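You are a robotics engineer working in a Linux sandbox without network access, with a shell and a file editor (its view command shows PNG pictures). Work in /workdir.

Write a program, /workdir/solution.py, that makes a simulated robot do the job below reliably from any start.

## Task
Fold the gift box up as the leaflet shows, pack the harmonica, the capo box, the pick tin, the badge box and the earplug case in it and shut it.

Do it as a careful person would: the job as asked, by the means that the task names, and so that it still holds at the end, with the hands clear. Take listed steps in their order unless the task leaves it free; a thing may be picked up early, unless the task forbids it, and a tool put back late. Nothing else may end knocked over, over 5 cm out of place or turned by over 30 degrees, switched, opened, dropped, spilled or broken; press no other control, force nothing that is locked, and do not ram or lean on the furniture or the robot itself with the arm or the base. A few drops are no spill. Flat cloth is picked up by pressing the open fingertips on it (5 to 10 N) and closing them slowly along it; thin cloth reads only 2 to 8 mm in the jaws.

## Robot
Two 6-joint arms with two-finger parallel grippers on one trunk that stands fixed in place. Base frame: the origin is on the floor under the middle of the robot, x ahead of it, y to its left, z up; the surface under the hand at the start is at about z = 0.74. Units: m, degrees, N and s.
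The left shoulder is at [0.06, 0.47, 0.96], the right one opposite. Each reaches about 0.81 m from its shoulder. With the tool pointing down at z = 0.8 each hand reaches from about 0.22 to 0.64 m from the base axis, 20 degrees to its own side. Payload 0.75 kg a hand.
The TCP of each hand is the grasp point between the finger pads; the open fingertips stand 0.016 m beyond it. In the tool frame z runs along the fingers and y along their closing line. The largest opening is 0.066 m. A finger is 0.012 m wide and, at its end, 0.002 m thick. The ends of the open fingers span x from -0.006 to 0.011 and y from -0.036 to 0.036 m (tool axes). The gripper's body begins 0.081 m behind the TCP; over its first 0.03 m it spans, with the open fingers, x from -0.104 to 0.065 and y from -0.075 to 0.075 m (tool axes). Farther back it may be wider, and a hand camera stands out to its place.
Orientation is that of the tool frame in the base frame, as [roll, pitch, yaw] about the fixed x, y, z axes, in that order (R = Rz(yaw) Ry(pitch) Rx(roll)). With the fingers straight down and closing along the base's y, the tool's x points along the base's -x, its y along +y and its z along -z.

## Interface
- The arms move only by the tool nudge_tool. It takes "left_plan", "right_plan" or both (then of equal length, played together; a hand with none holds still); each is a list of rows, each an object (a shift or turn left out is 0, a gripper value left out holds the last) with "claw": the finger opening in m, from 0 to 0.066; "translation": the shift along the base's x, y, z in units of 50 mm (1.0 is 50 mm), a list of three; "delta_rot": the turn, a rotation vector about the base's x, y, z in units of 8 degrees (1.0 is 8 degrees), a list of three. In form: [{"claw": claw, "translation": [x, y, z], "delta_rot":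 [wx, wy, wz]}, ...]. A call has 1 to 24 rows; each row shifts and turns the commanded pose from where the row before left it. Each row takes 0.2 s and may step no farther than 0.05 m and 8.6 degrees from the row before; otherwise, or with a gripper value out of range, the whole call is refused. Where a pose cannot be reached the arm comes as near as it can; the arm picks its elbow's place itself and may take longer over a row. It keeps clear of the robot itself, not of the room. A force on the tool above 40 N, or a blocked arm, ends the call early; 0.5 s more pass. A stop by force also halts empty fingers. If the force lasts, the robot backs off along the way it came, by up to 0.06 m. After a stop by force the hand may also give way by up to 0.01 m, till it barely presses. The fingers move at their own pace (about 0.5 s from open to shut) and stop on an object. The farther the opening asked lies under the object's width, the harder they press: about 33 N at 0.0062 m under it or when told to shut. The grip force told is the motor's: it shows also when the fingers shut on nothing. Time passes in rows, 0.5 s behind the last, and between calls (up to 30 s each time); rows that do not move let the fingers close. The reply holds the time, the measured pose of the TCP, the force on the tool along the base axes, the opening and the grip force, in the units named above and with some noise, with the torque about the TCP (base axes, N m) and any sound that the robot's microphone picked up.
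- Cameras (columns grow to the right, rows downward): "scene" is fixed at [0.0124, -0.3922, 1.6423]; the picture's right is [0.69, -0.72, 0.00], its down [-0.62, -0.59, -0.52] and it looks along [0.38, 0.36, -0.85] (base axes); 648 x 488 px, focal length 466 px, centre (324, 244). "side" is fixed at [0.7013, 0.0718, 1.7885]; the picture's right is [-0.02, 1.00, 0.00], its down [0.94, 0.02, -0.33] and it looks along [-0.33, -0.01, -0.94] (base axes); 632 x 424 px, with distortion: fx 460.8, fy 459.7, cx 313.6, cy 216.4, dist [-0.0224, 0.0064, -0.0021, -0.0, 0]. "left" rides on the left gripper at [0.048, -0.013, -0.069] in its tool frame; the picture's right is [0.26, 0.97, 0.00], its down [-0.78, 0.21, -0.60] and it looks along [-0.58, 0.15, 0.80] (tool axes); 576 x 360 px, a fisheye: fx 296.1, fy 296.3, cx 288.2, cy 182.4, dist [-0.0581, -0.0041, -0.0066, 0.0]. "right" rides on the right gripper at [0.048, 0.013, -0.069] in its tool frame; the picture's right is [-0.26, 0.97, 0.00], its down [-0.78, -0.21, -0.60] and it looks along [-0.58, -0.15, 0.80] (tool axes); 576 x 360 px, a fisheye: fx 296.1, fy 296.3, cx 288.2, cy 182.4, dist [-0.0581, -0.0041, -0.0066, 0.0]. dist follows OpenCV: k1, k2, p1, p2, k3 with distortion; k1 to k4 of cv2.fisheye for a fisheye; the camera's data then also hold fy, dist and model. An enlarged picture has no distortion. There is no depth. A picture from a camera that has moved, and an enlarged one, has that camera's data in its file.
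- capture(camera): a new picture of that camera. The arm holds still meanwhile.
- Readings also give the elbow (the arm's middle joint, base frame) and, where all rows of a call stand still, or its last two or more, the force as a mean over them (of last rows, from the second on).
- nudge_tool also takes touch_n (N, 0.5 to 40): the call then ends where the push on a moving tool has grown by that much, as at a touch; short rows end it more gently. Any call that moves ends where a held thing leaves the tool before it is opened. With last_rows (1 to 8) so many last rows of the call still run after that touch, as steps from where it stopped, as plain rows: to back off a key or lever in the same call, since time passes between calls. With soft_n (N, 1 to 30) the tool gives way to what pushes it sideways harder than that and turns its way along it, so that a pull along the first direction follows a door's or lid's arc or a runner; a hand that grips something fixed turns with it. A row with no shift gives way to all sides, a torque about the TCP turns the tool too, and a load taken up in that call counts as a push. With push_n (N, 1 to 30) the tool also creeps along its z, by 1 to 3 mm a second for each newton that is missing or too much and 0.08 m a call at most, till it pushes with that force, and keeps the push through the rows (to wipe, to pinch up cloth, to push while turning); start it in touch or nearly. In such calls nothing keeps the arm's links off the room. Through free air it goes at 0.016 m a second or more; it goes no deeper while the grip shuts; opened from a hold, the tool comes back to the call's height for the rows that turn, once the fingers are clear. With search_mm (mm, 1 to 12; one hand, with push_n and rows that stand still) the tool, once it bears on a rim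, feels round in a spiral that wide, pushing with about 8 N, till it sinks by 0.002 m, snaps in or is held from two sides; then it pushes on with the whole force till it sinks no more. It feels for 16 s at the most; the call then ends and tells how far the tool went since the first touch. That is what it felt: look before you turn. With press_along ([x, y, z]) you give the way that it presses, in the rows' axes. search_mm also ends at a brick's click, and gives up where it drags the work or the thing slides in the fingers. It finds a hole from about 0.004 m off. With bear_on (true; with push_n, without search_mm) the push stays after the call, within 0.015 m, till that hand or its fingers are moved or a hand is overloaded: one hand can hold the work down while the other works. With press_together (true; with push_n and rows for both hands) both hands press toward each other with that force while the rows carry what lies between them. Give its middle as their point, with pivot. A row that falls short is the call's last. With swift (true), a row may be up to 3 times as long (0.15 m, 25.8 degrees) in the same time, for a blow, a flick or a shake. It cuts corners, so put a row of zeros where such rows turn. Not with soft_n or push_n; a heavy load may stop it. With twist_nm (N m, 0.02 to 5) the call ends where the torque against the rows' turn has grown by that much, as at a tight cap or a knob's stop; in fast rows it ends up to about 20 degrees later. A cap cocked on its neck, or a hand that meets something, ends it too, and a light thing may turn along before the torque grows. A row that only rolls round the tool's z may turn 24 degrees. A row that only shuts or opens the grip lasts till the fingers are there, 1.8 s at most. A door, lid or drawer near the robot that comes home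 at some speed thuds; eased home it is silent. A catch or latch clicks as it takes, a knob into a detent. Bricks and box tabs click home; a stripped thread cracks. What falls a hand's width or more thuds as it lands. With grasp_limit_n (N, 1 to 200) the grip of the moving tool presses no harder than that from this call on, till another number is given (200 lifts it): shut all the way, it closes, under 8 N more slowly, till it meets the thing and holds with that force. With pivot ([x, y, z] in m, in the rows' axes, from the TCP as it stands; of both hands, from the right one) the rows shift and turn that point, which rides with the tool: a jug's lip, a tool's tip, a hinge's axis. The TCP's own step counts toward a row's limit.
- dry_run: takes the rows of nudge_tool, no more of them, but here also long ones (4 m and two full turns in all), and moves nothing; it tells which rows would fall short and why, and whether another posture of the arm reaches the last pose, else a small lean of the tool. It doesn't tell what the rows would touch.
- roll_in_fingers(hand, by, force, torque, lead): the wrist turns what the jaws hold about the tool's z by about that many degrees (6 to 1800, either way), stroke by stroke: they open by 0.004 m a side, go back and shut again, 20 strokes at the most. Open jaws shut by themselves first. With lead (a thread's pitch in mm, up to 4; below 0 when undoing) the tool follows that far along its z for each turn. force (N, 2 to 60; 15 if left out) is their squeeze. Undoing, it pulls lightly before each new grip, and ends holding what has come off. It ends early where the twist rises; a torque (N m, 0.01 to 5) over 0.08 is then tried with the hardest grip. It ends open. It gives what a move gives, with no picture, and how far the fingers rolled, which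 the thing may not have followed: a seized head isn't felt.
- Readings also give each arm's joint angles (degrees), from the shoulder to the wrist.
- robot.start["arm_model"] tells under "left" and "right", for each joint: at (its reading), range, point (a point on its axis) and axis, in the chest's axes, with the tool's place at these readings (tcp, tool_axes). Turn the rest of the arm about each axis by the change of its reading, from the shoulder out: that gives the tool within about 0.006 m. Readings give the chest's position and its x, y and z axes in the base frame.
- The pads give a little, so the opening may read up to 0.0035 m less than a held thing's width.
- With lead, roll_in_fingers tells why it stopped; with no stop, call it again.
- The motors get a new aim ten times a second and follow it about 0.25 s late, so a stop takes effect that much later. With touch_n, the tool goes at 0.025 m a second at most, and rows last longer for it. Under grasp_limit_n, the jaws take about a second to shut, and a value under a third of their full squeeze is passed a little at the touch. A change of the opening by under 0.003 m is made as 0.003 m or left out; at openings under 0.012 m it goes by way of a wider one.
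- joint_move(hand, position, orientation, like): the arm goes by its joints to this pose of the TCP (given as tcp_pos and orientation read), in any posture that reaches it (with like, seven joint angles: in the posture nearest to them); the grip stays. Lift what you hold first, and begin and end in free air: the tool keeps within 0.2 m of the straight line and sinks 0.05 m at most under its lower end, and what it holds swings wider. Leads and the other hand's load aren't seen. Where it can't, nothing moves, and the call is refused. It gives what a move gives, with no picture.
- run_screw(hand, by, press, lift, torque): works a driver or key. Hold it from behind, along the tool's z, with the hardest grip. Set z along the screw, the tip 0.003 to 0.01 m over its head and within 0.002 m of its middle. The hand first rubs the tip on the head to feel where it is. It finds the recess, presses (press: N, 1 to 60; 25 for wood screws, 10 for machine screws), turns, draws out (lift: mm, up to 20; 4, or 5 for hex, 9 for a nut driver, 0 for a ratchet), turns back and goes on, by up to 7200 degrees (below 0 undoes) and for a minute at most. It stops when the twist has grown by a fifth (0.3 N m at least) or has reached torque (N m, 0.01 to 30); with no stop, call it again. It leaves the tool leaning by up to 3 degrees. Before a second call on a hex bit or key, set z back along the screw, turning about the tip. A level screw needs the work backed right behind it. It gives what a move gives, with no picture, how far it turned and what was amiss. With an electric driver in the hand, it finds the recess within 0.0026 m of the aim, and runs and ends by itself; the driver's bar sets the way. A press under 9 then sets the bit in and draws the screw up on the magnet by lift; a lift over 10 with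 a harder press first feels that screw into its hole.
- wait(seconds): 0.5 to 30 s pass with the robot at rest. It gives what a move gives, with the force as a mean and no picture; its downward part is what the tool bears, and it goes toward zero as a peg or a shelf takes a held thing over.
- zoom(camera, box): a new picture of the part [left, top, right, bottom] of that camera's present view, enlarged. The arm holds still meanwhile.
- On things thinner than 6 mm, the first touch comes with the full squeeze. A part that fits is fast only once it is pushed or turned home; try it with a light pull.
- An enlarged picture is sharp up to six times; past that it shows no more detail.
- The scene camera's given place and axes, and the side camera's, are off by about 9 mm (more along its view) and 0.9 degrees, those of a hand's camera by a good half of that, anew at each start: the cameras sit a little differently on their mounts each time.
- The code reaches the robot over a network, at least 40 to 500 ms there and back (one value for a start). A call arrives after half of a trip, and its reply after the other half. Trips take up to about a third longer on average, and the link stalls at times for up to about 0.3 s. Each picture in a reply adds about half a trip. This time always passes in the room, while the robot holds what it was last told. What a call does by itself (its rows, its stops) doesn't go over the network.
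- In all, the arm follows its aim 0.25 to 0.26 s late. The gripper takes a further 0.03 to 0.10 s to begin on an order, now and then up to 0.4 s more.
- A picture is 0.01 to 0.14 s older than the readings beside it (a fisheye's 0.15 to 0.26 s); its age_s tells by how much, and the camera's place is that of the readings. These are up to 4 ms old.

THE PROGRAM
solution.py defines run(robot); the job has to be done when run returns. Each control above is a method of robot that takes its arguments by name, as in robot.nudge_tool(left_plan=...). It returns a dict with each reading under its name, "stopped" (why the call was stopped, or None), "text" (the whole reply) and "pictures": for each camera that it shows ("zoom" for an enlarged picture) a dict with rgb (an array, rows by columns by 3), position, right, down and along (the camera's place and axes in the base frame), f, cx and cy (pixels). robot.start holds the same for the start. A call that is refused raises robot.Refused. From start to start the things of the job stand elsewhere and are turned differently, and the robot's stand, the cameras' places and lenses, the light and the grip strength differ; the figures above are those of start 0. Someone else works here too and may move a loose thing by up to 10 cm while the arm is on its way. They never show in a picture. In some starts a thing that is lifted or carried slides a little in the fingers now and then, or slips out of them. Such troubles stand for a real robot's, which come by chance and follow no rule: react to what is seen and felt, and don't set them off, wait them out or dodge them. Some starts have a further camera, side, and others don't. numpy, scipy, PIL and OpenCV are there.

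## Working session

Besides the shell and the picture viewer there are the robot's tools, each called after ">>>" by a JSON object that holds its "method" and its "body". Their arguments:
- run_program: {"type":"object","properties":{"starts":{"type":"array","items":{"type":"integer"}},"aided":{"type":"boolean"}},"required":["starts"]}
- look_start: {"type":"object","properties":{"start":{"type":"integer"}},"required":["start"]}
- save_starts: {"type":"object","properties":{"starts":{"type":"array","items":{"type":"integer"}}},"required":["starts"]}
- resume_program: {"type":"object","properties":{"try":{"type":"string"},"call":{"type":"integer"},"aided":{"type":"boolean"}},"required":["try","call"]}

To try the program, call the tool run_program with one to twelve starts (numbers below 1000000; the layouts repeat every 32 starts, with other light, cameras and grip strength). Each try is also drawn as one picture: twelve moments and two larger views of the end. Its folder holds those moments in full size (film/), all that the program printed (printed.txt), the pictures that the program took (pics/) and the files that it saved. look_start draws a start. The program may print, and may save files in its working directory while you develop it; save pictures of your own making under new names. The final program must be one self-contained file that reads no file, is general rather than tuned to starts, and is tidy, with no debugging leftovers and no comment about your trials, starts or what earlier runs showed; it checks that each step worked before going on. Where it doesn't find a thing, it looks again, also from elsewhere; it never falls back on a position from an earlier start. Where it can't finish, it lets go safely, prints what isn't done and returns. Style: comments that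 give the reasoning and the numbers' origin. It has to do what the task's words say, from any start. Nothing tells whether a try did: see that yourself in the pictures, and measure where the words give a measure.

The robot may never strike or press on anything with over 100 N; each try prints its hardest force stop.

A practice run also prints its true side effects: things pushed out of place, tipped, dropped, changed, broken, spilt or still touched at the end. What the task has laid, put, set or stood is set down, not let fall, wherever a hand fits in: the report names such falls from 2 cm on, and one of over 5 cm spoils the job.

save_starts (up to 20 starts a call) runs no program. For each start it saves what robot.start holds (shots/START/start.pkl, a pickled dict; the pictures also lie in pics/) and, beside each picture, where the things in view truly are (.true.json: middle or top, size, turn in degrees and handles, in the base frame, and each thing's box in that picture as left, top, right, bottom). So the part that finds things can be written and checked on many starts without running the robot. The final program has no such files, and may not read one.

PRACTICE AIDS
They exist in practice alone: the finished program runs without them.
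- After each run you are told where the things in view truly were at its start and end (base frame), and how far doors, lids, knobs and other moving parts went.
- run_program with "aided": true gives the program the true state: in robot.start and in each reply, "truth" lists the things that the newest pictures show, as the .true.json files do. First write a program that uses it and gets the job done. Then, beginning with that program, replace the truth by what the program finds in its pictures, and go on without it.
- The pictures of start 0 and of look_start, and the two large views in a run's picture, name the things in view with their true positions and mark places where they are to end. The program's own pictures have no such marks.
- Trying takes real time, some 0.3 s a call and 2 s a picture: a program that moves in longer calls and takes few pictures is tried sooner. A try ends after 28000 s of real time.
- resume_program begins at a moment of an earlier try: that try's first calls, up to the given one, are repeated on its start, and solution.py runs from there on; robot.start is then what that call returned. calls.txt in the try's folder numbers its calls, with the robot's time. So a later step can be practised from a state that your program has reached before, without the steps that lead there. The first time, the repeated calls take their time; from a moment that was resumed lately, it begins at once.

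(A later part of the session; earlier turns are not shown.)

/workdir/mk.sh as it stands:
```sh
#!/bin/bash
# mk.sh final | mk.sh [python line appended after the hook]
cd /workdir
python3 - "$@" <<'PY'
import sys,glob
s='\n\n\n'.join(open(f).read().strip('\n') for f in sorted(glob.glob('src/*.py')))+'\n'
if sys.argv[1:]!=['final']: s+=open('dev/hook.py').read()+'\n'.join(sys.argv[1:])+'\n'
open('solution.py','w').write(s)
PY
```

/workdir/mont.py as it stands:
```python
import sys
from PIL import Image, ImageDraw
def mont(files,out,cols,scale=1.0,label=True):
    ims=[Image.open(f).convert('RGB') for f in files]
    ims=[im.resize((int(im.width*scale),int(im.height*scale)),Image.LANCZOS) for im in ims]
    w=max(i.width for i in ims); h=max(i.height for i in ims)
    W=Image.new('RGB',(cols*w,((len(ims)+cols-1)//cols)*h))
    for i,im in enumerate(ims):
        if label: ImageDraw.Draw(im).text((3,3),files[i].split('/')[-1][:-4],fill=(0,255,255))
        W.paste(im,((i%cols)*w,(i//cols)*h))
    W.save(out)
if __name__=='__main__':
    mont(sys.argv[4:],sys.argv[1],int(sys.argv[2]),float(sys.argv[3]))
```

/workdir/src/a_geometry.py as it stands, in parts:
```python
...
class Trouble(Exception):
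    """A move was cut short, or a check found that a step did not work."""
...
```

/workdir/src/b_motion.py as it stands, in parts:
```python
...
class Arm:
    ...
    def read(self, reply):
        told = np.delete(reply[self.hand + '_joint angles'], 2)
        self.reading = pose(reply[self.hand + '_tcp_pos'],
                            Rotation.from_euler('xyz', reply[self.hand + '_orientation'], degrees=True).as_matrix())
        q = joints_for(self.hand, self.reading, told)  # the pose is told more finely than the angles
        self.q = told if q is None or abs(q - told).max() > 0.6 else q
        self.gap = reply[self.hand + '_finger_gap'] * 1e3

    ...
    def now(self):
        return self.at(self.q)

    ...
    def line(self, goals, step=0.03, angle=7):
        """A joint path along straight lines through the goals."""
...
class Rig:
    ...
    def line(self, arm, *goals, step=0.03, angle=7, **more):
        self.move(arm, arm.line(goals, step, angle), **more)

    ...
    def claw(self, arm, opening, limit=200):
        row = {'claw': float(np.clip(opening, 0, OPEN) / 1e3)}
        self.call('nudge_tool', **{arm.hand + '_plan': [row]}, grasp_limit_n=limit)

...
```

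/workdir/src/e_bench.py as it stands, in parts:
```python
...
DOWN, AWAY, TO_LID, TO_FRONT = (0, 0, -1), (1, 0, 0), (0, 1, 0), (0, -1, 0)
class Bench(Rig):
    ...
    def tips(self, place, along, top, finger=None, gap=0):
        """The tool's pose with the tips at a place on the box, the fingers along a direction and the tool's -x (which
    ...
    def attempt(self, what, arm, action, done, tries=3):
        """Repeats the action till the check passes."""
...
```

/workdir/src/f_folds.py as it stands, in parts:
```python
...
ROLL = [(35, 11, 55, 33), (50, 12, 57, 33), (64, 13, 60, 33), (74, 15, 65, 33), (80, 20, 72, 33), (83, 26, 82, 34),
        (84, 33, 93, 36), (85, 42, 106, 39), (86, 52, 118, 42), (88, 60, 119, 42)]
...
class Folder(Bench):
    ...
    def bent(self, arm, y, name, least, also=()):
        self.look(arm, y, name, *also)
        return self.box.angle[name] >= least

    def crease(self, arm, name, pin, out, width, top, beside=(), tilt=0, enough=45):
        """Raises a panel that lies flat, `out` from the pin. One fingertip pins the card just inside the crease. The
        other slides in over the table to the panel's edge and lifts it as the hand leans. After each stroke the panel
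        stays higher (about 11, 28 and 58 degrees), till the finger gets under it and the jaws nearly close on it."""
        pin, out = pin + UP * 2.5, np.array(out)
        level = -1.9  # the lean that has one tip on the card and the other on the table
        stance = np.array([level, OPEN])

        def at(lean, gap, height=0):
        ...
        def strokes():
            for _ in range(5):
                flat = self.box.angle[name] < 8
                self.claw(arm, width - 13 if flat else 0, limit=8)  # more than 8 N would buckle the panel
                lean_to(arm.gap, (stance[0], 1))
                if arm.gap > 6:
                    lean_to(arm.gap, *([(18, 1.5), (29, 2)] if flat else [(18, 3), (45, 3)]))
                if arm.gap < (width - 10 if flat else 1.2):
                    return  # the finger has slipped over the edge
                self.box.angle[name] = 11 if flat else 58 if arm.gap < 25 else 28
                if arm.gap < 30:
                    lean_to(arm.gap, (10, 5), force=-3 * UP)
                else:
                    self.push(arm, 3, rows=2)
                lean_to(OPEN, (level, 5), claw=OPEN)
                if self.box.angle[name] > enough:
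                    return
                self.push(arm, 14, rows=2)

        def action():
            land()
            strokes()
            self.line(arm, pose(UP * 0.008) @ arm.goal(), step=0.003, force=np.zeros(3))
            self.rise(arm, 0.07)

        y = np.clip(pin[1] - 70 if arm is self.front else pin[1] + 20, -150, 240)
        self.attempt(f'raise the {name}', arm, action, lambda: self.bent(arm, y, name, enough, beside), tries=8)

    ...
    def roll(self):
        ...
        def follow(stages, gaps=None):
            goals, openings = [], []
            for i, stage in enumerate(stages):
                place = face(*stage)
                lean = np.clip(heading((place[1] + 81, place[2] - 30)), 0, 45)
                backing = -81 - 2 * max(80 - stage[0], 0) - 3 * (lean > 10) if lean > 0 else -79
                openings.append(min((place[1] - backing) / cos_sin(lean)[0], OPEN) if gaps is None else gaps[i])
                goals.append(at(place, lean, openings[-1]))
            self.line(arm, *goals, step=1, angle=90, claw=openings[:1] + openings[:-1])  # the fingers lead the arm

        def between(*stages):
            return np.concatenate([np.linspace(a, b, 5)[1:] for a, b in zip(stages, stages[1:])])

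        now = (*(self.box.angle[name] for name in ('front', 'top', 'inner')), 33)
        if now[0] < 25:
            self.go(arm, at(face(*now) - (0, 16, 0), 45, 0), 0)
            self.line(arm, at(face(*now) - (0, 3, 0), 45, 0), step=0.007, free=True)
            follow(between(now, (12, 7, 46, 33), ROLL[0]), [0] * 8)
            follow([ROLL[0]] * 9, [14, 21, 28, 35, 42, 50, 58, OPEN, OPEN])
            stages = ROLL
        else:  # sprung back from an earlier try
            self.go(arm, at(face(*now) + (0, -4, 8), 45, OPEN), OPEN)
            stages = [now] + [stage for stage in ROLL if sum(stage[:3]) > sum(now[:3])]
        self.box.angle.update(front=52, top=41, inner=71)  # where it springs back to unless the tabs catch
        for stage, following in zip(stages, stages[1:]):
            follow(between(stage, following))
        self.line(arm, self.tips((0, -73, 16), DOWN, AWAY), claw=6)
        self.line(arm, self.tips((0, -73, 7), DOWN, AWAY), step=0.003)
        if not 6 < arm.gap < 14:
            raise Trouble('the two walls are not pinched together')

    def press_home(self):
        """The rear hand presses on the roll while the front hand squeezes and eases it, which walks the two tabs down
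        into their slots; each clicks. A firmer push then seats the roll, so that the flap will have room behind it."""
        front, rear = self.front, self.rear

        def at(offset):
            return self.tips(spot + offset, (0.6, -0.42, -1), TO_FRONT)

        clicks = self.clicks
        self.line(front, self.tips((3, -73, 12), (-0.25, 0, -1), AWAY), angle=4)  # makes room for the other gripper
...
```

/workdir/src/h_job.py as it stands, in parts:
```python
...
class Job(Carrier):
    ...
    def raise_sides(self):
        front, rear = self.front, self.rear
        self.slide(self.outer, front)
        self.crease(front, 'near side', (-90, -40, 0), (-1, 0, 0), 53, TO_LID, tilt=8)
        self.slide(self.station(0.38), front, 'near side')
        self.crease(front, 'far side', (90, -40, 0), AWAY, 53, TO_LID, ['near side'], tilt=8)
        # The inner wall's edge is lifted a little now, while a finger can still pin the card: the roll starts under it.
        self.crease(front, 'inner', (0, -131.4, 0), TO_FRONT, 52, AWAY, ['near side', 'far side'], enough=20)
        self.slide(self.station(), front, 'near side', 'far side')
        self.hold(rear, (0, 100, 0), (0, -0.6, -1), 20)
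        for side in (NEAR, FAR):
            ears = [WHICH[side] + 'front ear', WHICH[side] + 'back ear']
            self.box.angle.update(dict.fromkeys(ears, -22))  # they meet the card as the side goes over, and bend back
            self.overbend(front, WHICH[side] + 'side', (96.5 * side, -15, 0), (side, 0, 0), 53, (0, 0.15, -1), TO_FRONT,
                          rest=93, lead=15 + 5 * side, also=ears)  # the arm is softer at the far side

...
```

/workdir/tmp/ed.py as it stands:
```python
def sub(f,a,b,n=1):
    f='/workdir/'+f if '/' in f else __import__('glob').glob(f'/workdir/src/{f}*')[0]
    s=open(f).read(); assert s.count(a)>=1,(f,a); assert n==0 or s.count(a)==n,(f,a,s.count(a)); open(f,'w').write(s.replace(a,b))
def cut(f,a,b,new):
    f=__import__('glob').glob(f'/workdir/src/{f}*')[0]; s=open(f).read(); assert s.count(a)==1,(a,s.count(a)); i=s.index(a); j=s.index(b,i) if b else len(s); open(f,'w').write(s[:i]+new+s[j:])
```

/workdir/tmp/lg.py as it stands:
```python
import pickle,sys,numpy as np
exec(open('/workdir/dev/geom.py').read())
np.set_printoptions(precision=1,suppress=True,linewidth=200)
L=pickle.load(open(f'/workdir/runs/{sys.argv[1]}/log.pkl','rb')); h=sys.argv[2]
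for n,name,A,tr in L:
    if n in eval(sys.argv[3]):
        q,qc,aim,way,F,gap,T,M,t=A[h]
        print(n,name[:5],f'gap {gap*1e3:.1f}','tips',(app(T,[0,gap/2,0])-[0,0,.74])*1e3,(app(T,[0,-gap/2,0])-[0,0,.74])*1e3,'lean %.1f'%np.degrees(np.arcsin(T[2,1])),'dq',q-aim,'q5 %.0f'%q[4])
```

```bash
cd /workdir; python3 lg.py 62 105 350 f | grep -v land | cut -c1-150; python3 lg.py 62 348 394 | cut -c1-170
```

```text
/workdir/runs/062_start23 106 417
123 slide/seen_there fit 0.99 moved [-0.6 1.1] off [ 2.4 -3.9] -0.1 
139 raise_sides/crease fit 1.00 moved [-2.6 -3 ] off [ 1.8 -4.2] 0.3 near side:5(5)
167 raise_sides/crease fit 0.98 moved [5.9 1.7] off [ 1.8 -4.4] -0.0 near side:70(68)
184 slide/seen_there fit 0.99 moved [ 5.9 -1.2] off [ 1.9 -4.2] 0.3 near side:69(68)
199 raise_sides/crease fit 0.99 moved [2.7 1.1] off [ 2.4 -4.2] 0.3 far side:-0(0) near side:69(68)
227 raise_sides/crease fit 0.99 moved [-2.8 2.3] off [ 2.5 -4.1] 0.2 far side:58(58) near side:69(68)
249 raise_sides/crease fit 1.00 moved [0.5 2.3] off [ 1.9 -4.4] -0.0 inner:20(20) near side:69(68) far side:58(58)
266 slide/seen_there fit 0.99 moved [-0.2 -0.1] off [ 1.8 -4.1] 0.4 near side:69(68) far side:58(58)
293 overbend/stands fit 0.97 moved [3.2 0.3] off [ 2.1 -4.8] -0.0 near side:96(94) near front ear:-34(-34) near back ear:-22(-34)
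323 overbend/stands fit 0.93 moved [-0.4 0.3] off [ 2.7 -4.5] -0.1 far side:91(92) far front ear:-26(-26) far back ear:-11(-26)
336 fold_front_ears/front_ear fit 0.91 moved [-0.2 -0.7] off [ 2.4 -4.2] 0.3 near front ear:76(82) inner:20(20)
348 fold_front_ears/front_ear fit 0.93 moved [ 0.3 -3.2] off [ 2.7 -7.4] 0.2 far front ear:83(82) inner:21(20)
/workdir/runs/062_start23 106 417
348 fold_front_ears/front_ear inner:20 far front ear:82 near front ear:82 near back ear:-32 far back ear:-26 far side:91 <gift 395 -56 741 0 0> fit 0.93 moved [ 0.3 -3.2]
349 hold/rise l[-2 104 21] e[-0 1 -1] g0  <gift 392 -53 742 1 0> 
350 hold/go l[3 47 17] e[3 -3 5] g0 near side:87 
351 roll_front_wall/hold l[6 45 7] e[6 -5 5] g0  
352 hold/push l[4 46 3] e[4 -4 1] g0  
353 roll_front_wall/go r[-2 -169 111] e[-2 1 1] g66  
354 roll_front_wall/wait  
355 roll_front_wall  fit 0.90 moved [-3.7  7.4] off [ 2. -3.] -0.5 inner:20(20)
356 go/claw r[2 -177 111] e[-1 0 1] g0  
357 roll/go r[1 -195 1] e[1 0 1] g0  
358 roll_front_wall/roll r[4 -190 1] e[4 -8 1] g0  
359 roll/follow r[1 -120 70] e[1 0 -0] g0 inner:37 top:10 front:44 far front ear:84 far side:87 
360 roll/follow r[1 -143 46] e[1 0 -0] g66 inner:30 top:6 front:48 near front ear:84 
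361 roll/follow r[-1 -119 55] e[-1 3 -1] g66 front:67 far front ear:87 near front ear:86 near side:86 
362 roll/follow r[1 -95 62] e[1 2 1] g57 front:82 near front ear:88 
363 roll/follow r[1 -79 59] e[1 0 1] g50 inner:34 top:10 front:90 far front ear:90 
364 roll/follow r[2 -68 53] e[2 -0 3] g46 inner:44 top:25 far front ear:98 near front ear:97 
365 roll/follow r[4 -63 50] e[4 3 8] g47 top:40 far front ear:95 near front ear:94 
366 roll/follow r[4 -62 43] e[4 4 7] g41 top:62 
367 roll/follow r[3 -62 35] e[3 4 6] g31 inner:50 top:85 far front ear:91 near front ear:91 near side:89 
368 roll/follow r[3 -66 26] e[3 6 8] g20 inner:61 top:97 far side:90 
369 roll/follow r[3 -67 26] e[3 7 10] g19 inner:63 
370 roll_front_wall/roll r[3 -67 26] e[3 6 10] g19  
371 roll_front_wall/roll r[3 -67 26] e[3 6 19] g19  
372 roll_front_wall/claw r[3 -67 11] e[3 6 4] g66 inner:51 top:89 front:88 
373 roll_front_wall/rise r[-1 -73 87] e[-1 0 -0] g66 inner:34 top:55 front:51 far front ear:87 near front ear:87 
374 back_off/push r[-0 -73 88] e[-0 0 1] g66  
375 back_off/claw r[-0 -72 88] e[-0 1 1] g66  
376 roll_front_wall/back_off r[1 -73 117] e[1 0 0] g66  
377 back_off/rise r[1 -73 167] e[1 -0 -0] g66  
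378 hold/rise l[1 42 18] e[-3 -0 -4] g0  <gift 386 -51 742 1 0> 
379 hold/go l[7 47 22] e[7 -3 10] g0  
380 roll_front_wall/hold l[3 50 4] e[3 0 2] g0  
381 hold/push l[3 50 4] e[3 -0 2] g0  
382 roll_front_wall/go r[-1 -169 110] e[-1 1 0] g66  
383 roll_front_wall/wait  
384 roll_front_wall  fit 0.88 moved [-5.   0.8] off [ 2.9 -3.3] -0.1 inner:48(34) front:51(51) top:45(55)
385 roll/go r[-2 -109 56] e[-2 2 1] g66  
386 roll/follow r[3 -81 59] e[3 -1 1] g56 front:59 
387 roll/follow r[4 -70 51] e[4 -2 1] g48 front:75 
388 roll/follow r[3 -65 43] e[3 0 2] g47 inner:38 top:68 front:77 
389 roll/follow r[1 -64 38] e[1 2 2] g42 inner:43 top:76 front:81 
390 roll/follow   stopped in row 4 (right hand): the held thing left the tool;
391 roll/follow l[8 50 3] e[2 1 1] g0 inner:54 top:88 front:88 far front ear:90 near front ear:90 
392 roll_front_wall/claw r[0 -63 32] e[-0 0 -0] g66 inner:46 top:80 front:85 
393 roll_front_wall/rise r[1 -64 116] e[0 0 4] g66 inner:34 top:55 front:51 far front ear:87 near front ear:87 
394 back_off/push r[2 -63 117] e[1 1 5] g66  
```

```bash
cd /workdir; grep -l "pinched" runs/*/printed.txt; for r in $(grep -l "pinched err\|pinched \[" runs/*/printed.txt | tail -3); do echo $r; grep -B16 -A3 " pinched " $r | cut -c1-190 | tail -20; done; grep -n "def roll" -A26 dev/fold.py | cut -c1-220
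```

```text
runs/044_start23/printed.txt
runs/062_start23/printed.txt
runs/044_start23/printed.txt
201 ear gripped [ 2 -2  0] gap 2.0 [0.395, -0.064, 0.742] -4.0 inner wall:30 +front ear:-14 -back ear:-22 +back ear:-43 +side:88
203 ear over [0 1 0] gap 2.0 [0.395, -0.064, 0.741] -4.0 inner wall:30 +front ear:145 -back ear:-22 +back ear:-43 +side:86
205 ear back [ 0  1 -1] gap 12.0 [0.395, -0.064, 0.741] -4.0 inner wall:30 +front ear:84 -back ear:-22 +back ear:-43 +side:92
207 ear free [ 1 -1 -2] gap 30.0 [0.395, -0.064, 0.741] -4.0 inner wall:30 +front ear:84 -back ear:-22 +back ear:-43 +side:92
215 relocate [-2.6  2.   1.4] sd [1.3 0.8 0.2] 161 181 off truth [ 2.9 -3.7] 0.3 {'inner': 31}
219 roll [35. 11. 55. 33.] 45 0 [ 1 -2 -1] gap 0.0 [0.393, -0.06, 0.741] -3.0 inner wall:59 wall top:11 front wall:32 +front ear:85 -front ear:83 -side:86 +back ear:-43 +side:90
220 roll (35, 11, 55, 33) 45 66 [0 1 0] gap 65.6 [0.393, -0.06, 0.741] -3.0 inner wall:53 wall top:9 front wall:39 +front ear:86 -front ear:83 -side:86 +back ear:-43 +side:89
221 roll [50. 12. 57. 33.] 45 63 [ 1 -1 -1] gap 65.8 [0.393, -0.06, 0.741] -3.0 inner wall:52 wall top:9 front wall:55 +front ear:87 -front ear:84 -side:85 +back ear:-43 +side:89
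222 roll [64. 13. 60. 33.] 45 53 [2 0 0] gap 55.6 [0.393, -0.06, 0.741] -3.0 inner wall:50 wall top:8 front wall:73 +front ear:88 -front ear:87 -side:85 +back ear:-43 +side:89
223 roll [74. 15. 65. 33.] 45 48 [2 1 1] gap 50.0 [0.393, -0.06, 0.741] -3.0 inner wall:53 wall top:9 front wall:84 +front ear:89 -front ear:89 -side:85 +back ear:-43 +side:89
224 roll [80. 20. 72. 33.] 45 45 [2 1 2] gap 47.4 [0.393, -0.06, 0.741] -3.0 inner wall:61 wall top:12 front wall:90 +front ear:90 -front ear:91 -side:85 +back ear:-43 +side:89
225 roll [83. 26. 82. 34.] 37 46 [4 2 6] gap 47.2 [0.393, -0.06, 0.741] -3.0 inner wall:78 wall top:14 front wall:90 +front ear:90 -front ear:91 -side:85 +back ear:-43 +side:89
226 roll [84. 33. 93. 36.] 22 40 [3 3 4] gap 41.2 [0.393, -0.06, 0.741] -3.0 inner wall:103 wall top:13 front wall:90 +front ear:90 -front ear:90 -side:85 +back ear:-43 +side:89
227 roll [ 85.  42. 106.  39.] 0 27 [3 3 5] gap 29.0 [0.393, -0.06, 0.741] -3.0 inner wall:127 wall top:12 front wall:90 +front ear:90 -front ear:90 -side:85 +back ear:-43 +side:89
228 roll [ 86.  52. 118.  42.] 0 16 [3 4 8] gap 20.6 [0.393, -0.06, 0.741] -3.0 inner wall:126 wall top:31 front wall:90 +front ear:90 -front ear:90 -side:86 +back ear:-43 +side:89
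229 roll [ 88.  60. 119.  42.] 0 10 [4 3 6] gap 12.8 [0.393, -0.06, 0.741] -3.0 inner wall:123 wall top:49 front wall:90 +front ear:90 -front ear:90 -side:87 +back ear:-43 +side:89
230 pinched [3 1 5] gap 9.2 [0.393, -0.06, 0.741] -3.0 inner wall:122 wall top:56 front wall:90 +front ear:90 -front ear:90 -side:88 +back ear:-43 +side:89
231 down [5 0 8] gap 9.0 [0.393, -0.06, 0.741] -3.0 inner wall:120 wall top:59 front wall:90 +front ear:90 -front ear:90 -side:88 +back ear:-43 +side:89
last call 232
117:    def roll(s,a,top):
118-        g=s.g; start=s.box.ang['inner']
119-        def tip(f,t,i,d=33):
120-            F=Box(np.eye(4),{'front':f,'top':t,'inner':i}).frames()['inner']; p=lambda d:app(F,[0,-0.1364-d/1e3,0])*1e3
121-            c,n=cs(70); return p(52)-(52-d)*np.array([0,-c,n]) if f+t+i<70 else p(d)
122-        def at(p,lean,gap): c,n=cs(lean); return s.hand(p,(0,n,-c),top,(0,c,n),gap)
123-        def go(K,gaps=None):
124-            Q=[a.aim]; W=[]
125-            for n,k in enumerate(K):
126-                p=tip(*k); lean=np.clip(np.degrees(np.arctan2(p[2]-30,p[1]+81)),0,45); back=-81-max(80-k[0],0)*2-(3 if lean>10 else 0) if lean>0 else -79
127-                gap=min((p[1]-back)/cs(lean)[0],66) if gaps is None else gaps[n]
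128-                Q.append(a.joints(at(p,lean,gap),Q[-1])); W.append(gap/1e3)
129-            g.play({a:Q[1:]},{a:W[:1]+W[:-1]},False); s.say(a,f'roll {k} {lean:.0f} {gap:.0f}')
130-        def steps(n,*K): return np.concatenate([np.linspace(p,q,n+1)[1:] for p,q in zip(K,K[1:])])
131-        p=tip(0,0,start); s.go(a,at(p+[0,-16,0],45,0),claw=0); g.line(a,at(p+[0,-3,0],45,0),step=0.007)
132-        go(steps(4,(0,0,start,33),(12,7,46,33),(35,11,55,33)),[0]*8)
133-        go([(35,11,55,33)]*9,[14,21,28,35,42,50,58,66,66])
134-        K=[(35,11,55,33),(50,12,57,33),(64,13,60,33),(74,15,65,33),(80,20,72,33),(83,26,82,34),(84,33,93,36),(85,42,106,39),(86,52,118,42),(88,60,119,42)]
135-        for p,q in zip(K,K[1:]): go(steps(4,p,q))
136-        g.line(a,s.hand((0,-73,16),(0,0,-1),top),claw=0.006,free=False); s.say(a,'pinched')
137-        g.line(a,s.hand((0,-73,7),(0,0,-1),top),step=0.003,free=False); s.say(a,'down')
138-    def lift_lid(s,a,most=54):
139-        g=s.g
140-        def at(t,up=0):
141-            F=Box(np.eye(4),{'back':t}).frames()['lid']; c,n=cs(38)
142-            return s.hand(app(F,np.array([-91.8,192,24+up])/1e3)*1e3,F[:3,:3]@[0,-n,-c],F[:3,:3]@[0,-1,0])
143-        s.go(a,at(0),claw=0.03); g.claw(a,0.003 if MOCK else 0,20); s.say(a,'wing gripped')
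```

```bash
cd /workdir; python3 - <<'PY'
exec(open('/workdir/tmp/ed.py').read())
sub('f',"""                flat = self.box.angle[name] < 8
                self.claw(arm, width - 13 if flat else 0, limit=8)  # more than 8 N would buckle the panel
""","""                flat = self.box.angle[name] < 8
                self.claw(arm, width - 13 if flat or slightly else 0, limit=8)  # more than 8 N would buckle the panel
""")
sub('f',"""[(18, 3), (45, 3)]))""","""[(18, 3), (42 if slightly else 45, 3)]))""")
sub('f',"""                if self.box.angle[name] > enough:
""","""                if self.box.angle[name] > (20 if slightly else 45):
""")
sub('f',"tilt=0, enough=45):","tilt=0, slightly=False):")
sub('f',"""        self.attempt(f'raise the {name}', arm, action, lambda: self.bent(arm, y, name, enough, beside), tries=8)""","""        least = 32 if slightly else 45
        self.attempt(f'raise the {name}', arm, action, lambda: self.bent(arm, y, name, least, beside), tries=9)""")
sub('h',"enough=20","slightly=True")
sub('f',"(12, 7, 46, 33), ROLL[0])","(12, 7, now[2] + 16, 33), ROLL[0])")
sub('f',"""            self.line(arm, *goals, step=1, angle=90, claw=openings[:1] + openings[:-1])  # the fingers lead the arm
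""","""            try:
                self.line(arm, *goals, step=1, angle=90, claw=openings[:1] + openings[:-1])  # the fingers lead the arm
            except Trouble as trouble:
                if 'held thing left' not in str(trouble):  # the card only slid along a finger
                    raise
""")
cut('f',"        self.line(arm, self.tips((0, -73, 16), DOWN, AWAY), claw=6)","    def press_home","""        self.line(arm, self.tips((0, -73, 16), DOWN, AWAY), claw=6)
        for _ in range(3):
            if arm.gap < 14:
                break
            # The tabs are caught on the floor. A pinch low down has more leverage, and a slight lift frees them.
            self.claw(arm, arm.gap + 5)
            self.line(arm, self.tips((0, -73, 6), DOWN, AWAY), step=0.004)
            self.claw(arm, 0)
            self.line(arm, self.tips((0, -73, 20), DOWN, AWAY), step=0.003)
        if not 6 < arm.gap < 14:
            raise Trouble('the two walls are not pinched together')
        self.line(arm, self.tips((0, -73, 7), DOWN, AWAY), step=0.003)

""")
PY
./mk.sh "RESUME=('062_start23',4)"
```

```text
(no output)
```

>>> {"method": "resume_program", "body": {"try": "062_start23", "call": 348, "aided": true}}

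```text
start 23: the program ran to its end; ended at 708 s after 2 calls; force stops 0; side effects: none; picture: runs/063_start23/film.png
truly, at the start (base frame, m): gift box middle [0.388, -0.06, 0.741], turned -4.0 degrees; harmonica middle [0.428, -0.369, 0.75], turned -20.0 degrees; gift box inside top [0.388, -0.059, 0.743], turned -4.0 degrees; capo box middle [0.598, -0.346, 0.75], turned 98.0 degrees; pick tin middle [0.325, -0.477, 0.749], turned 149.0 degrees; badge box middle [0.291, 0.298, 0.749], turned 172.0 degrees; earplug case middle [0.473, 0.441, 0.75], turned -24.0 degrees; gift box inner wall middle [0.375, -0.222, 0.741], turned to -0.0 degrees (shut 90.0, open 0.0); gift box wall top middle [0.378, -0.193, 0.741], turned to -0.0 degrees (shut 90.0, open 0.0); gift box front wall middle [0.38, -0.163, 0.741], turned to -0.0 degrees (shut 90.0, open 0.0); gift box right front ear middle [0.503, -0.172, 0.741], turned to -0.0 degrees (shut 90.0, open 0.0); gift box left front ear middle [0.257, -0.153, 0.741], turned to -0.0 degrees (shut 90.0, open 0.0); gift box left back ear middle [0.273, 0.051, 0.741], turned to 0.0 degrees (shut 90.0, open 0.0); gift box left lid wing middle [0.291, 0.152, 0.741], turned to 0.0 degrees (shut 90.0, open 0.0); gift box left side middle [0.265, -0.051, 0.741], turned to 0.0 degrees (shut 90.0, open 0.0); gift box back wall middle [0.395, 0.043, 0.741], turned to -0.0 degrees (shut 90.0, open 0.0)
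truly, at the end (base frame, m): gift box middle [0.392, -0.053, 0.742], turned 1.0 degrees; harmonica middle [0.459, -0.434, 0.75], turned -1.0 degrees; gift box inside top [0.392, -0.052, 0.743], turned 1.0 degrees; capo box middle [0.598, -0.346, 0.75], turned 98.0 degrees; pick tin middle [0.325, -0.477, 0.749], turned 149.0 degrees; badge box middle [0.35, 0.363, 0.749], turned -180.0 degrees; earplug case middle [0.473, 0.441, 0.75], turned -24.0 degrees; gift box back wall middle [0.391, 0.05, 0.742], turned to -0.0 degrees (shut 90.0, open 0.0); gift box right side middle [0.488, -0.052, 0.768], turned to 91.3 degrees (shut 90.0, open 0.0); gift box right back ear middle [0.5, 0.047, 0.768], turned to -26.1 degrees (shut 90.0, open 0.0); gift box left side middle [0.295, -0.054, 0.768], turned to 87.4 degrees (shut 90.0, open 0.0); gift box left back ear middle [0.278, 0.044, 0.767], turned to -32.2 degrees (shut 90.0, open 0.0); gift box right front ear middle [0.46, -0.13, 0.767], turned to 81.5 degrees (shut 90.0, open 0.0); gift box inner wall middle [0.394, -0.214, 0.75], turned to 19.5 degrees (shut 90.0, open 0.0); gift box wall top middle [0.394, -0.187, 0.742], turned to 0.0 degrees (shut 90.0, open 0.0); gift box left front ear middle [0.324, -0.132, 0.769], turned to 81.5 degrees (shut 90.0, open 0.0)
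truly, parts that move: gift box inner wall turns from 90 (shut) to 0 (open) degrees: -0 at the start, -0 to 45.1 on the way, 19.5 at the end; gift box wall top turns from 90 (shut) to 0 (open) degrees: -0 at the start, -0.4 to 13.2 on the way, 0 at the end; gift box front wall turns from 90 (shut) to 0 (open) degrees: -0 at the start, -0.2 to 0.7 on the way, 0.1 at the end; gift box right front ear turns from 90 (shut) to 0 (open) degrees: -0 at the start, -49.6 to 144.4 on the way, 81.5 at the end; gift box left front ear turns from 90 (shut) to 0 (open) degrees: -0 at the start, -61.4 to 143.5 on the way, 81.5 at the end; gift box left back ear turns from 90 (shut) to 0 (open) degrees: 0 at the start, -61.7 to 0 on the way, -32.2 at the end; gift box left lid wing turns from 90 (shut) to 0 (open) degrees: 0 at the start, 0 to 0.1 on the way, 0.1 at the end; gift box left side turns from 90 (shut) to 0 (open) degrees: 0 at the start, 0 to 157.1 on the way, 87.4 at the end
[4@348] ution.py", line 1729, in action
    self.hold(self.rear, (0, 50, 0), (0, -0.6, -1), 20)
    ~~~~~~~~~^^^^^^^^^^^^^^^^^^^^^^^^^^^^^^^^^^^^^^^^^^
  File "solution.py", line 1014, in hold
    self.go(arm, self.tips(place + UP * 12, along, AWAY), claw=0)
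    ~~~~~~~^^^^^^^^^^^^^^^^^^^^^^^^^^^^^^^^^^^^^^^^^^^^^^^^^^^^^^
  File "solution.py", line 956, in go
    self.move(arm, self.route(arm, goal, height), free=True)
    ~~~~~~~~~^^^^^^^^^^^^^^^^^^^^^^^^^^^^^^^^^^^^^^^^^^^^^^^
  File "solution.py", line 459, in move
    self.play({arm: path}, {arm: claw}, None if force is None else {arm: force}, free)
    ~~~~~~~~~^^^^^^^^^^^^^^^^^^^^^^^^^^^^^^^^^^^^^^^^^^^^^^^^^^^^^^^^^^^^^^^^^^^^^^^^^
  File "solution.py", line 456, in play
    arm.learn()
    ~~~~~~~~~^^
  File "solution.py", line 383, in learn
    if not self.sure:
           ^^^^^^^^^
AttributeError: 'Arm' object has no attribute 'sure'
```

```bash
cd /workdir; ./mk.sh "RESUME=('062_start23',4)" "Arm.sure=True"
```

```text
(no output)
```

>>> {"method": "resume_program", "body": {"try": "062_start23", "call": 348, "aided": true}}

```text
start 23: the program ran to its end; ended at 1855 s after 541 calls; force stops 0; side effects: none; picture: runs/064_start23/film.png
truly, at the start (base frame, m): gift box middle [0.388, -0.06, 0.741], turned -4.0 degrees; harmonica middle [0.428, -0.369, 0.75], turned -20.0 degrees; gift box inside top [0.388, -0.059, 0.743], turned -4.0 degrees; capo box middle [0.598, -0.346, 0.75], turned 98.0 degrees; pick tin middle [0.325, -0.477, 0.749], turned 149.0 degrees; badge box middle [0.291, 0.298, 0.749], turned 172.0 degrees; earplug case middle [0.473, 0.441, 0.75], turned -24.0 degrees; gift box inner wall middle [0.375, -0.222, 0.741], turned to -0.0 degrees (shut 90.0, open 0.0); gift box wall top middle [0.378, -0.193, 0.741], turned to -0.0 degrees (shut 90.0, open 0.0); gift box front wall middle [0.38, -0.163, 0.741], turned to -0.0 degrees (shut 90.0, open 0.0); gift box right front ear middle [0.503, -0.172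, 0.741], turned to -0.0 degrees (shut 90.0, open 0.0); gift box left front ear middle [0.257, -0.153, 0.741], turned to -0.0 degrees (shut 90.0, open 0.0); gift box left back ear middle [0.273, 0.051, 0.741], turned to 0.0 degrees (shut 90.0, open 0.0); gift box left lid wing middle [0.291, 0.152, 0.741], turned to 0.0 degrees (shut 90.0, open 0.0); gift box left side middle [0.265, -0.051, 0.741], turned to 0.0 degrees (shut 90.0, open 0.0); gift box back wall middle [0.395, 0.043, 0.741], turned to -0.0 degrees (shut 90.0, open 0.0)
truly, at the end (base frame, m): gift box middle [0.379, -0.009, 0.741], turned 1.0 degrees; harmonica middle [0.346, -0.05, 0.753], turned -179.0 degrees; gift box inside top [0.379, -0.007, 0.743], turned 1.0 degrees; capo box middle [0.42, 0.031, 0.753], turned 2.0 degrees; pick tin middle [0.434, -0.021, 0.752], turned -178.0 degrees; badge box middle [0.331, 0.031, 0.752], turned 1.0 degrees; earplug case middle [0.473, 0.441, 0.75], turned -24.0 degrees; gift box left lid wing middle [0.283, 0.147, 0.842], turned to 89.6 degrees (shut 90.0, open 0.0); gift box lid flap middle [0.373, 0.204, 0.893], turned to 74.5 degrees (shut 90.0, open 0.0); gift box lid middle [0.374, 0.16, 0.825], turned to -0.0 degrees (shut 90.0, open 0.0); gift box left back ear middle [0.309, 0.065, 0.768], turned to 85.8 degrees (shut 90.0, open 0.0); gift box right lid wing middle [0.462, 0.152, 0.842], turned to 103.4 degrees (shut 90.0, open 0.0); gift box left side middle [0.282, -0.011, 0.768], turned to 89.3 degrees (shut 90.0, open 0.0); gift box back wall middle [0.376, 0.088, 0.759], turned to 42.1 degrees (shut 90.0, open 0.0); gift box right back ear middle [0.444, 0.066, 0.768], turned to 90.1 degrees (shut 90.0, open 0.0); gift box wall top middle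 [0.381, -0.082, 0.794], turned to 91.1 degrees (shut 90.0, open 0.0)
truly, parts that move: gift box inner wall turns from 90 (shut) to 0 (open) degrees: -0 at the start, -0 to 109.8 on the way, 88.1 at the end; gift box wall top turns from 90 (shut) to 0 (open) degrees: -0 at the start, -0 to 96.8 on the way, 91.1 at the end; gift box front wall turns from 90 (shut) to 0 (open) degrees: -0 at the start, -0 to 90.8 on the way, 89.5 at the end; gift box right front ear turns from 90 (shut) to 0 (open) degrees: -0 at the start, -0 to 97.3 on the way, 89.6 at the end; gift box left front ear turns from 90 (shut) to 0 (open) degrees: -0 at the start, -0 to 96.5 on the way, 89.6 at the end; gift box left back ear turns from 90 (shut) to 0 (open) degrees: 0 at the start, -32.2 to 138.3 on the way, 85.8 at the end; gift box left lid wing turns from 90 (shut) to 0 (open) degrees: 0 at the start, 0 to 157 on the way, 89.6 at the end; gift box left side turns from 90 (shut) to 0 (open) degrees: 0 at the start, 0 to 90 on the way, 89.3 at the end
[4@348] 385 !! ['heard: click, click']
[5@391] [6@424] raise the near wing: not done yet
raise the far wing: not done yet
raise the far wing: not done yet
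raise the far wing: not done yet
raise the flap: not done yet
stand the far wing up: not done yet
stand the far wing up: not done yet
[7@732] [8@778] [9@799] [10@822] [11@845] 859 fit 0.00 moved [0. 0.] off [ 0.2 -3.4] 0.6 
TROUBLE pack the badge box 889 cannot make out the badge box
```

```bash
cd /workdir; python3 lg.py 64 368 392 | cut -c1-170;  python3 lg.py 64 392 889 f | grep -v land | cut -c1-150; ls runs/064_start23/pics | tail -22 | grep png
```

```text
/workdir/runs/064_start23 349 889
368 roll/follow r[4 -66 26] e[4 5 7] g20 inner:63 top:97 front:89 far front ear:90 near front ear:90 near side:90 far back ear:-26 far side:90 <gift 391 -51 741 1 0> 
369 roll/follow r[4 -66 25] e[4 8 9] g19 inner:66 
370 roll_front_wall/roll r[4 -66 25] e[4 7 9] g19  
371 roll/claw r[3 -66 21] e[3 7 5] g24  
372 roll_front_wall/roll r[5 -64 15] e[5 9 9] g25  
373 roll/claw r[5 -65 14] e[5 8 8] g22 inner:72 top:90 
374 roll_front_wall/roll r[4 -72 16] e[4 1 -4] g8 inner:110 top:70 
375 roll_front_wall/roll r[4 -72 16] e[4 1 9] g8  
376 roll_front_wall/press_home r[2 -72 15] e[-1 1 3] g8 top:72 
377 press_home/rise l[0 43 80] e[-4 0 -2] g0 inner:108 
378 roll_front_wall/press_home l[-74 -48 95] e[1 -1 6] g0 near back ear:-32 
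379 roll_front_wall/press_home l[-63 -67 73] e[2 0 6] g0  
380 press_home/settle l[-64 -66 64] e[1 1 -3] g0  
381 press_home/settle l[-65 -67 61] e[0 1 -6] g0  
382 roll_front_wall/press_home l[-65 -66 61] e[-0 1 2] g0  
383 press_home/push l[-66 -66 58] e[-1 2 -1] g0  
384 press_home/claw r[3 -70 15] e[0 3 3] g8 inner:105 top:75 
385 press_home/claw r[4 -71 15] e[1 2 3] g13 inner:86 top:93  heard: click, click
386 press_home/push l[-66 -64 55] e[-1 3 -4] g0  
387 press_home/wait  
388 press_home/push l[-66 -64 55] e[-1 3 -4] g0  
389 press_home/wait  
390 press_home/rise l[-64 -66 69] e[1 2 0] g0  
391 roll_front_wall/press_home l[-94 -9 120] e[1 -1 1] g0  
392 fold_back_ears r[3 -71 10] e[0 0 -2] g13  
/workdir/runs/064_start23 349 889
398 fold_back_ears fit 0.92 moved [-3.4 2.3] off [ 1.3 -2.7] -0.3 near back ear:-31(-32) far back ear:-26(-26)
408 fold_back_ears/back_ear fit 0.96 moved [ 0 -0.3] off [ 1.3 -3.1] -0.4 near back ear:85(82)
420 fold_back_ears/back_ear fit 0.96 moved [-0.2 -0.2] off [ 1.2 -3.2] -0.5 far back ear:90(90)
442 slide/seen_there fit 0.96 moved [-0.4 1 ] off [ 1.6 -3 ] 0.0 
457 fold_wings_and_flap/crease fit 0.93 moved [-1.6 -0.9] off [ 1.7 -3.8] -0.4 near wing:8(9)
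479 fold_wings_and_flap/crease fit 0.93 moved [ 5.8 -3.3] off [ 1.7 -4 ] -0.2 near wing:70(69)
496 slide/seen_there fit 0.94 moved [ 8.3 -3.2] off [ 1.3 -3.2] 0.1 near wing:69(69)
511 fold_wings_and_flap/crease fit 0.91 moved [ 3.9 -1.1] off [ 2.5 -3.7] 0.3 far wing:-0(0) near wing:70(69)
526 fold_wings_and_flap/crease fit 0.92 moved [ 4.1 -1.6] off [ 2.2 -4.2] 0.1 far wing:-0(0) near wing:70(69)
541 fold_wings_and_flap/crease fit 0.92 moved [ 3.7 -0.6] off [ 1.7 -4.2] -0.0 far wing:5(5) near wing:70(69)
570 fold_wings_and_flap/crease fit 0.92 moved [-1 -2.4] off [ 1.7 -4.1] 0.1 far wing:61(62) near wing:70(69)
585 fold_wings_and_flap/crease fit 0.94 moved [-2.1 4.4] off [ 1.9 -3.7] 0.3 flap:6(4) near wing:70(69) far wing:61(62)
613 fold_wings_and_flap/crease fit 0.94 moved [-2 -5.8] off [ 2.2 -4.3] 0.6 flap:68(67) near wing:70(69) far wing:60(62)
630 slide/seen_there fit 0.90 moved [ 7.1 -2.1] off [ 1.1 -3.1] 0.4 near wing:69(69) far wing:61(62) flap:68(67)
647 overbend/stands fit 0.91 moved [3 0.9] off [ 2.1 -4.2] 0.4 near wing:98(94)
673 overbend/stands fit 0.92 moved [-0.2 0.2] off [ 1.9 -4.1] -0.2 far wing:75(76)
701 overbend/stands fit 0.91 moved [0 0.4] off [ 1.9 -3.6] 0.0 far wing:80(81)
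720 overbend/stands fit 0.90 moved [-0 -0.6] off [ 1.9 -4.2] 0.1 far wing:103(104)
732 overbend/stands fit 0.90 moved [0.5 0.7] off [ 2.3 -3.5] -0.1 flap:77(75)
750 slide/seen_there fit 0.91 moved [ 5 -6.4] off [ 2 -3.4] 0.5 
778 raise_back_wall/raised fit 0.72 moved [-3.1 -7 ] off [ 2.9 -4.4] 1.2 back:45(42) lid:-4(0)
781 seek/view_of  | harmonica 0.87 [ 460 -438.5] off [ 1 -4.5] 0
791 bring/carry fit 0.86 moved [-1.2 1.5] off [ 1.7 -2.9] 0.0 
799 seek/view_of  | harmonica 0.70 [347.5 -54.7] off [ 1.5 -4.7] 0
802 seek/view_of  | capo box 0.91 [ 597.3 -351.2] off [-0.7 -5.2] 1
811 bring/carry fit 0.90 moved [-0.3 0.1] off [ 1.4 -2.8] 1.3 
822 seek/view_of  | capo box 0.67 [421  28.3] off [ 1 -2.7] 0
827 seek/view_of  | pick tin 0.90 [ 323 -480.] off [-2 -3.] 0
835 bring/carry fit 0.95 moved [-1.2 -0.6] off [ 0.2 -3.4] 0.6 
845 seek/view_of  | pick tin 0.71 [438 -24.7] off [ 4 -3.7] 4
849 seek/view_of  | badge box 0.89 [354.3 361.5] off [ 4.3 -1.5] 0
859 bring/carry fit 0.00 moved [0 0.] off [ 0.2 -3.4] 0.6 
868 seek/view_of  | badge box 0.47 [346.5 26 ] off [15.5 -5 ] 9
871 seek/view_of  | badge box 0.56 [332.5 26.5] off [ 1.5 -4.5] 2
874 seek/view_of  | badge box 0.49 [346.5 28 ] off [15.5 -3 ] 3
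877 seek/view_of  | badge box 0.55 [332.5 26 ] off [ 1.5 -5 ] 1
880 seek/view_of  | badge box 0.47 [345.8 26.8] off [14.8 -4.2] -1
883 seek/view_of  | badge box 0.55 [332.5 26.5] off [ 1.5 -4.5] 1
886 seek/view_of  | badge box 0.47 [345.8 27.5] off [14.8 -3.5] 5
889 seek/view_of  | badge box 0.55 [333.3 26.5] off [ 2.3 -4.5] 1
915_right.png
919_left.png
929_left.png
939_left.png
942_left.png
945_left.png
948_left.png
951_left.png
954_left.png
957_left.png
960_left.png
```

```bash
cd /workdir; P=runs/064_start23/pics; python3 mont.py tmp/a.png 2 1 $P/929_left.png $P/939_left.png $P/942_left.png $P/915_right.png; python3 lg.py 64 497 545 | grep -v "wait\|/go\|rise\|go/claw" | cut -c1-150;  python3 lg.py 64 647 720 | grep -v "wait\|rise\|go/claw" | cut -c1-150
```

```text
/workdir/runs/064_start23 349 889
499 crease/land  fit 0.99 moved [0.3 0.6] off [ 1.6 -2.7] 0.2 near wing:69(69)
500 crease/land l[118 216 8] e[-0 -1 -0] g66  
501 crease/land l[120 216 3] e[1 -1 2] g66  
502 land/push l[120 216 2] e[2 -1 1] g66  
503 strokes/claw l[117 214 2] e[-1 -3 1] g50  <gift 405 -61 742 1 0> 
504 strokes/lean_to l[117 214 3] e[7 -3 1] g49  
505 strokes/lean_to l[105 214 11] e[-2 -3 -3] g30 near side:90 
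506 fold_wings_and_flap/crease l[104 216 19] e[-3 -1 -3] g32  
511 fold_wings_and_flap/crease  fit 0.91 moved [ 3.9 -1.1] off [ 2.5 -3.7] 0.3 far wing:-0(0) near wing:70(69)
514 crease/land  fit 0.99 moved [-0.3  1.1] off [ 2.2 -2.6] 0.4 near wing:70(69)
515 crease/land l[119 217 9] e[1 -0 0] g66  
516 crease/land l[120 216 3] e[2 -1 2] g66  
517 land/push l[121 216 2] e[3 -1 1] g66  
518 strokes/claw l[118 214 2] e[-0 -3 1] g49  <gift 410 -62 742 1 0> 
519 strokes/lean_to l[116 214 3] e[7 -3 1] g49  
520 strokes/lean_to l[106 215 12] e[-1 -2 -2] g33  
521 fold_wings_and_flap/crease l[105 217 20] e[-2 0 -2] g31  
526 fold_wings_and_flap/crease  fit 0.92 moved [ 4.1 -1.6] off [ 2.2 -4.2] 0.1 far wing:-0(0) near wing:70(69)
529 crease/land  fit 0.99 moved [-0.3  1.7] off [ 2.  -2.5] 0.0 near wing:70(69)
530 crease/land l[120 216 10] e[2 -1 1] g66  
531 crease/land l[119 217 2] e[1 -0 1] g66  
532 land/push l[119 217 2] e[1 -0 1] g66  
533 strokes/claw l[116 215 2] e[-3 -2 1] g50  
534 strokes/lean_to l[116 215 3] e[5 -2 1] g50  
535 strokes/lean_to l[106 215 12] e[-1 -2 -3] g32 far wing:5 <gift 413 -61 742 2 0> 
536 fold_wings_and_flap/crease l[105 217 21] e[-2 -0 -2] g34  
541 fold_wings_and_flap/crease  fit 0.92 moved [ 3.7 -0.6] off [ 1.7 -4.2] -0.0 far wing:5(5) near wing:70(69)
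544 crease/land  fit 0.97 moved [-1.1  1.4] off [ 0.6 -2.7] -0.1 near wing:70(69)
545 crease/land l[119 216 11] e[1 -1 3] g66  
/workdir/runs/064_start23 349 889
647 overbend/stands inner:87 top:92 front:90 near front ear:90 near back ear:82 near side:90 far back ear:90 far side:90 <gift 403 -57 741 1 0> fit 0.
648 overbend/go l[100 215 30] e[-1 0 -1] g66 far wing:62 
649 fold_wings_and_flap/overbend l[37 213 32] e[6 -2 6] g66 flap:67 far wing:128 
650 fold_wings_and_flap/overbend l[37 213 32] e[6 -2 6] g66  
652 fold_wings_and_flap/overbend l[37 213 32] e[5 -2 6] g66  
654 fold_wings_and_flap/overbend l[36 213 32] e[5 -2 6] g66  
656 fold_wings_and_flap/overbend l[36 213 33] e[5 -2 7] g66  
658 fold_wings_and_flap/overbend l[36 213 33] e[5 -2 7] g66  
660 fold_wings_and_flap/overbend l[36 213 34] e[5 -2 7] g66  
662 fold_wings_and_flap/overbend l[36 213 34] e[5 -2 8] g66  
664 fold_wings_and_flap/overbend l[36 213 34] e[5 -2 8] g66  
666 fold_wings_and_flap/overbend l[36 213 35] e[5 -2 8] g66  
669 fold_wings_and_flap/overbend l[74 214 40] e[0 -1 2] g66 far wing:76 
671 stands/go l[0 238 130] e[0 -2 -0] g66  
673 overbend/stands  fit 0.92 moved [-0.2  0.2] off [ 1.9 -4.1] -0.2 far wing:75(76)
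674 overbend/go l[94 215 40] e[1 0 4] g66  
675 overbend/settle l[94 215 34] e[1 -0 -1] g66  
676 overbend/settle l[93 214 35] e[1 -1 -1] g66  
677 fold_wings_and_flap/overbend l[38 214 33] e[6 -1 6] g66 far wing:128 
678 fold_wings_and_flap/overbend l[37 214 32] e[5 -1 6] g66 far wing:130 
680 fold_wings_and_flap/overbend l[36 213 31] e[6 -1 6] g66  
682 fold_wings_and_flap/overbend l[35 213 31] e[6 -2 7] g66  
684 fold_wings_and_flap/overbend l[35 213 30] e[6 -1 7] g66  
686 fold_wings_and_flap/overbend l[34 213 30] e[6 -1 7] g66  
688 fold_wings_and_flap/overbend l[33 214 30] e[4 -1 7] g66  
690 fold_wings_and_flap/overbend l[33 213 30] e[5 -1 8] g66  
692 fold_wings_and_flap/overbend l[33 213 30] e[5 -1 8] g66  
694 fold_wings_and_flap/overbend l[33 213 30] e[5 -2 8] g66  
697 fold_wings_and_flap/overbend l[72 215 39] e[-1 -0 1] g66 far wing:81 
699 stands/go l[-1 238 131] e[-1 -2 1] g66  
701 overbend/stands  fit 0.91 moved [0.  0.4] off [ 1.9 -3.6] 0.0 far wing:80(81)
702 overbend/go l[89 215 39] e[-1 -0 2] g66  
703 overbend/settle l[91 214 36] e[1 -1 -0] g66  
704 fold_wings_and_flap/overbend l[37 214 30] e[6 -1 3] g66 far wing:131 
705 fold_wings_and_flap/overbend l[35 213 27] e[6 -1 4] g66 far wing:137 
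707 fold_wings_and_flap/overbend l[33 214 25] e[6 -1 5] g66 far wing:141 
709 fold_wings_and_flap/overbend l[28 214 19] e[3 -1 3] g66 far wing:154 
711 fold_wings_and_flap/overbend l[26 213 12] e[4 -1 4] g66 far wing:165 
713 fold_wings_and_flap/overbend l[25 214 9] e[3 -1 3] g66 far wing:170 
716 fold_wings_and_flap/overbend l[73 216 37] e[-1 1 -2] g66 far wing:104 
718 stands/go l[0 239 131] e[0 -1 1] g66  
720 overbend/stands  fit 0.90 moved [-0.  -0.6] off [ 1.9 -4.2] 0.1 far wing:103(104)
```

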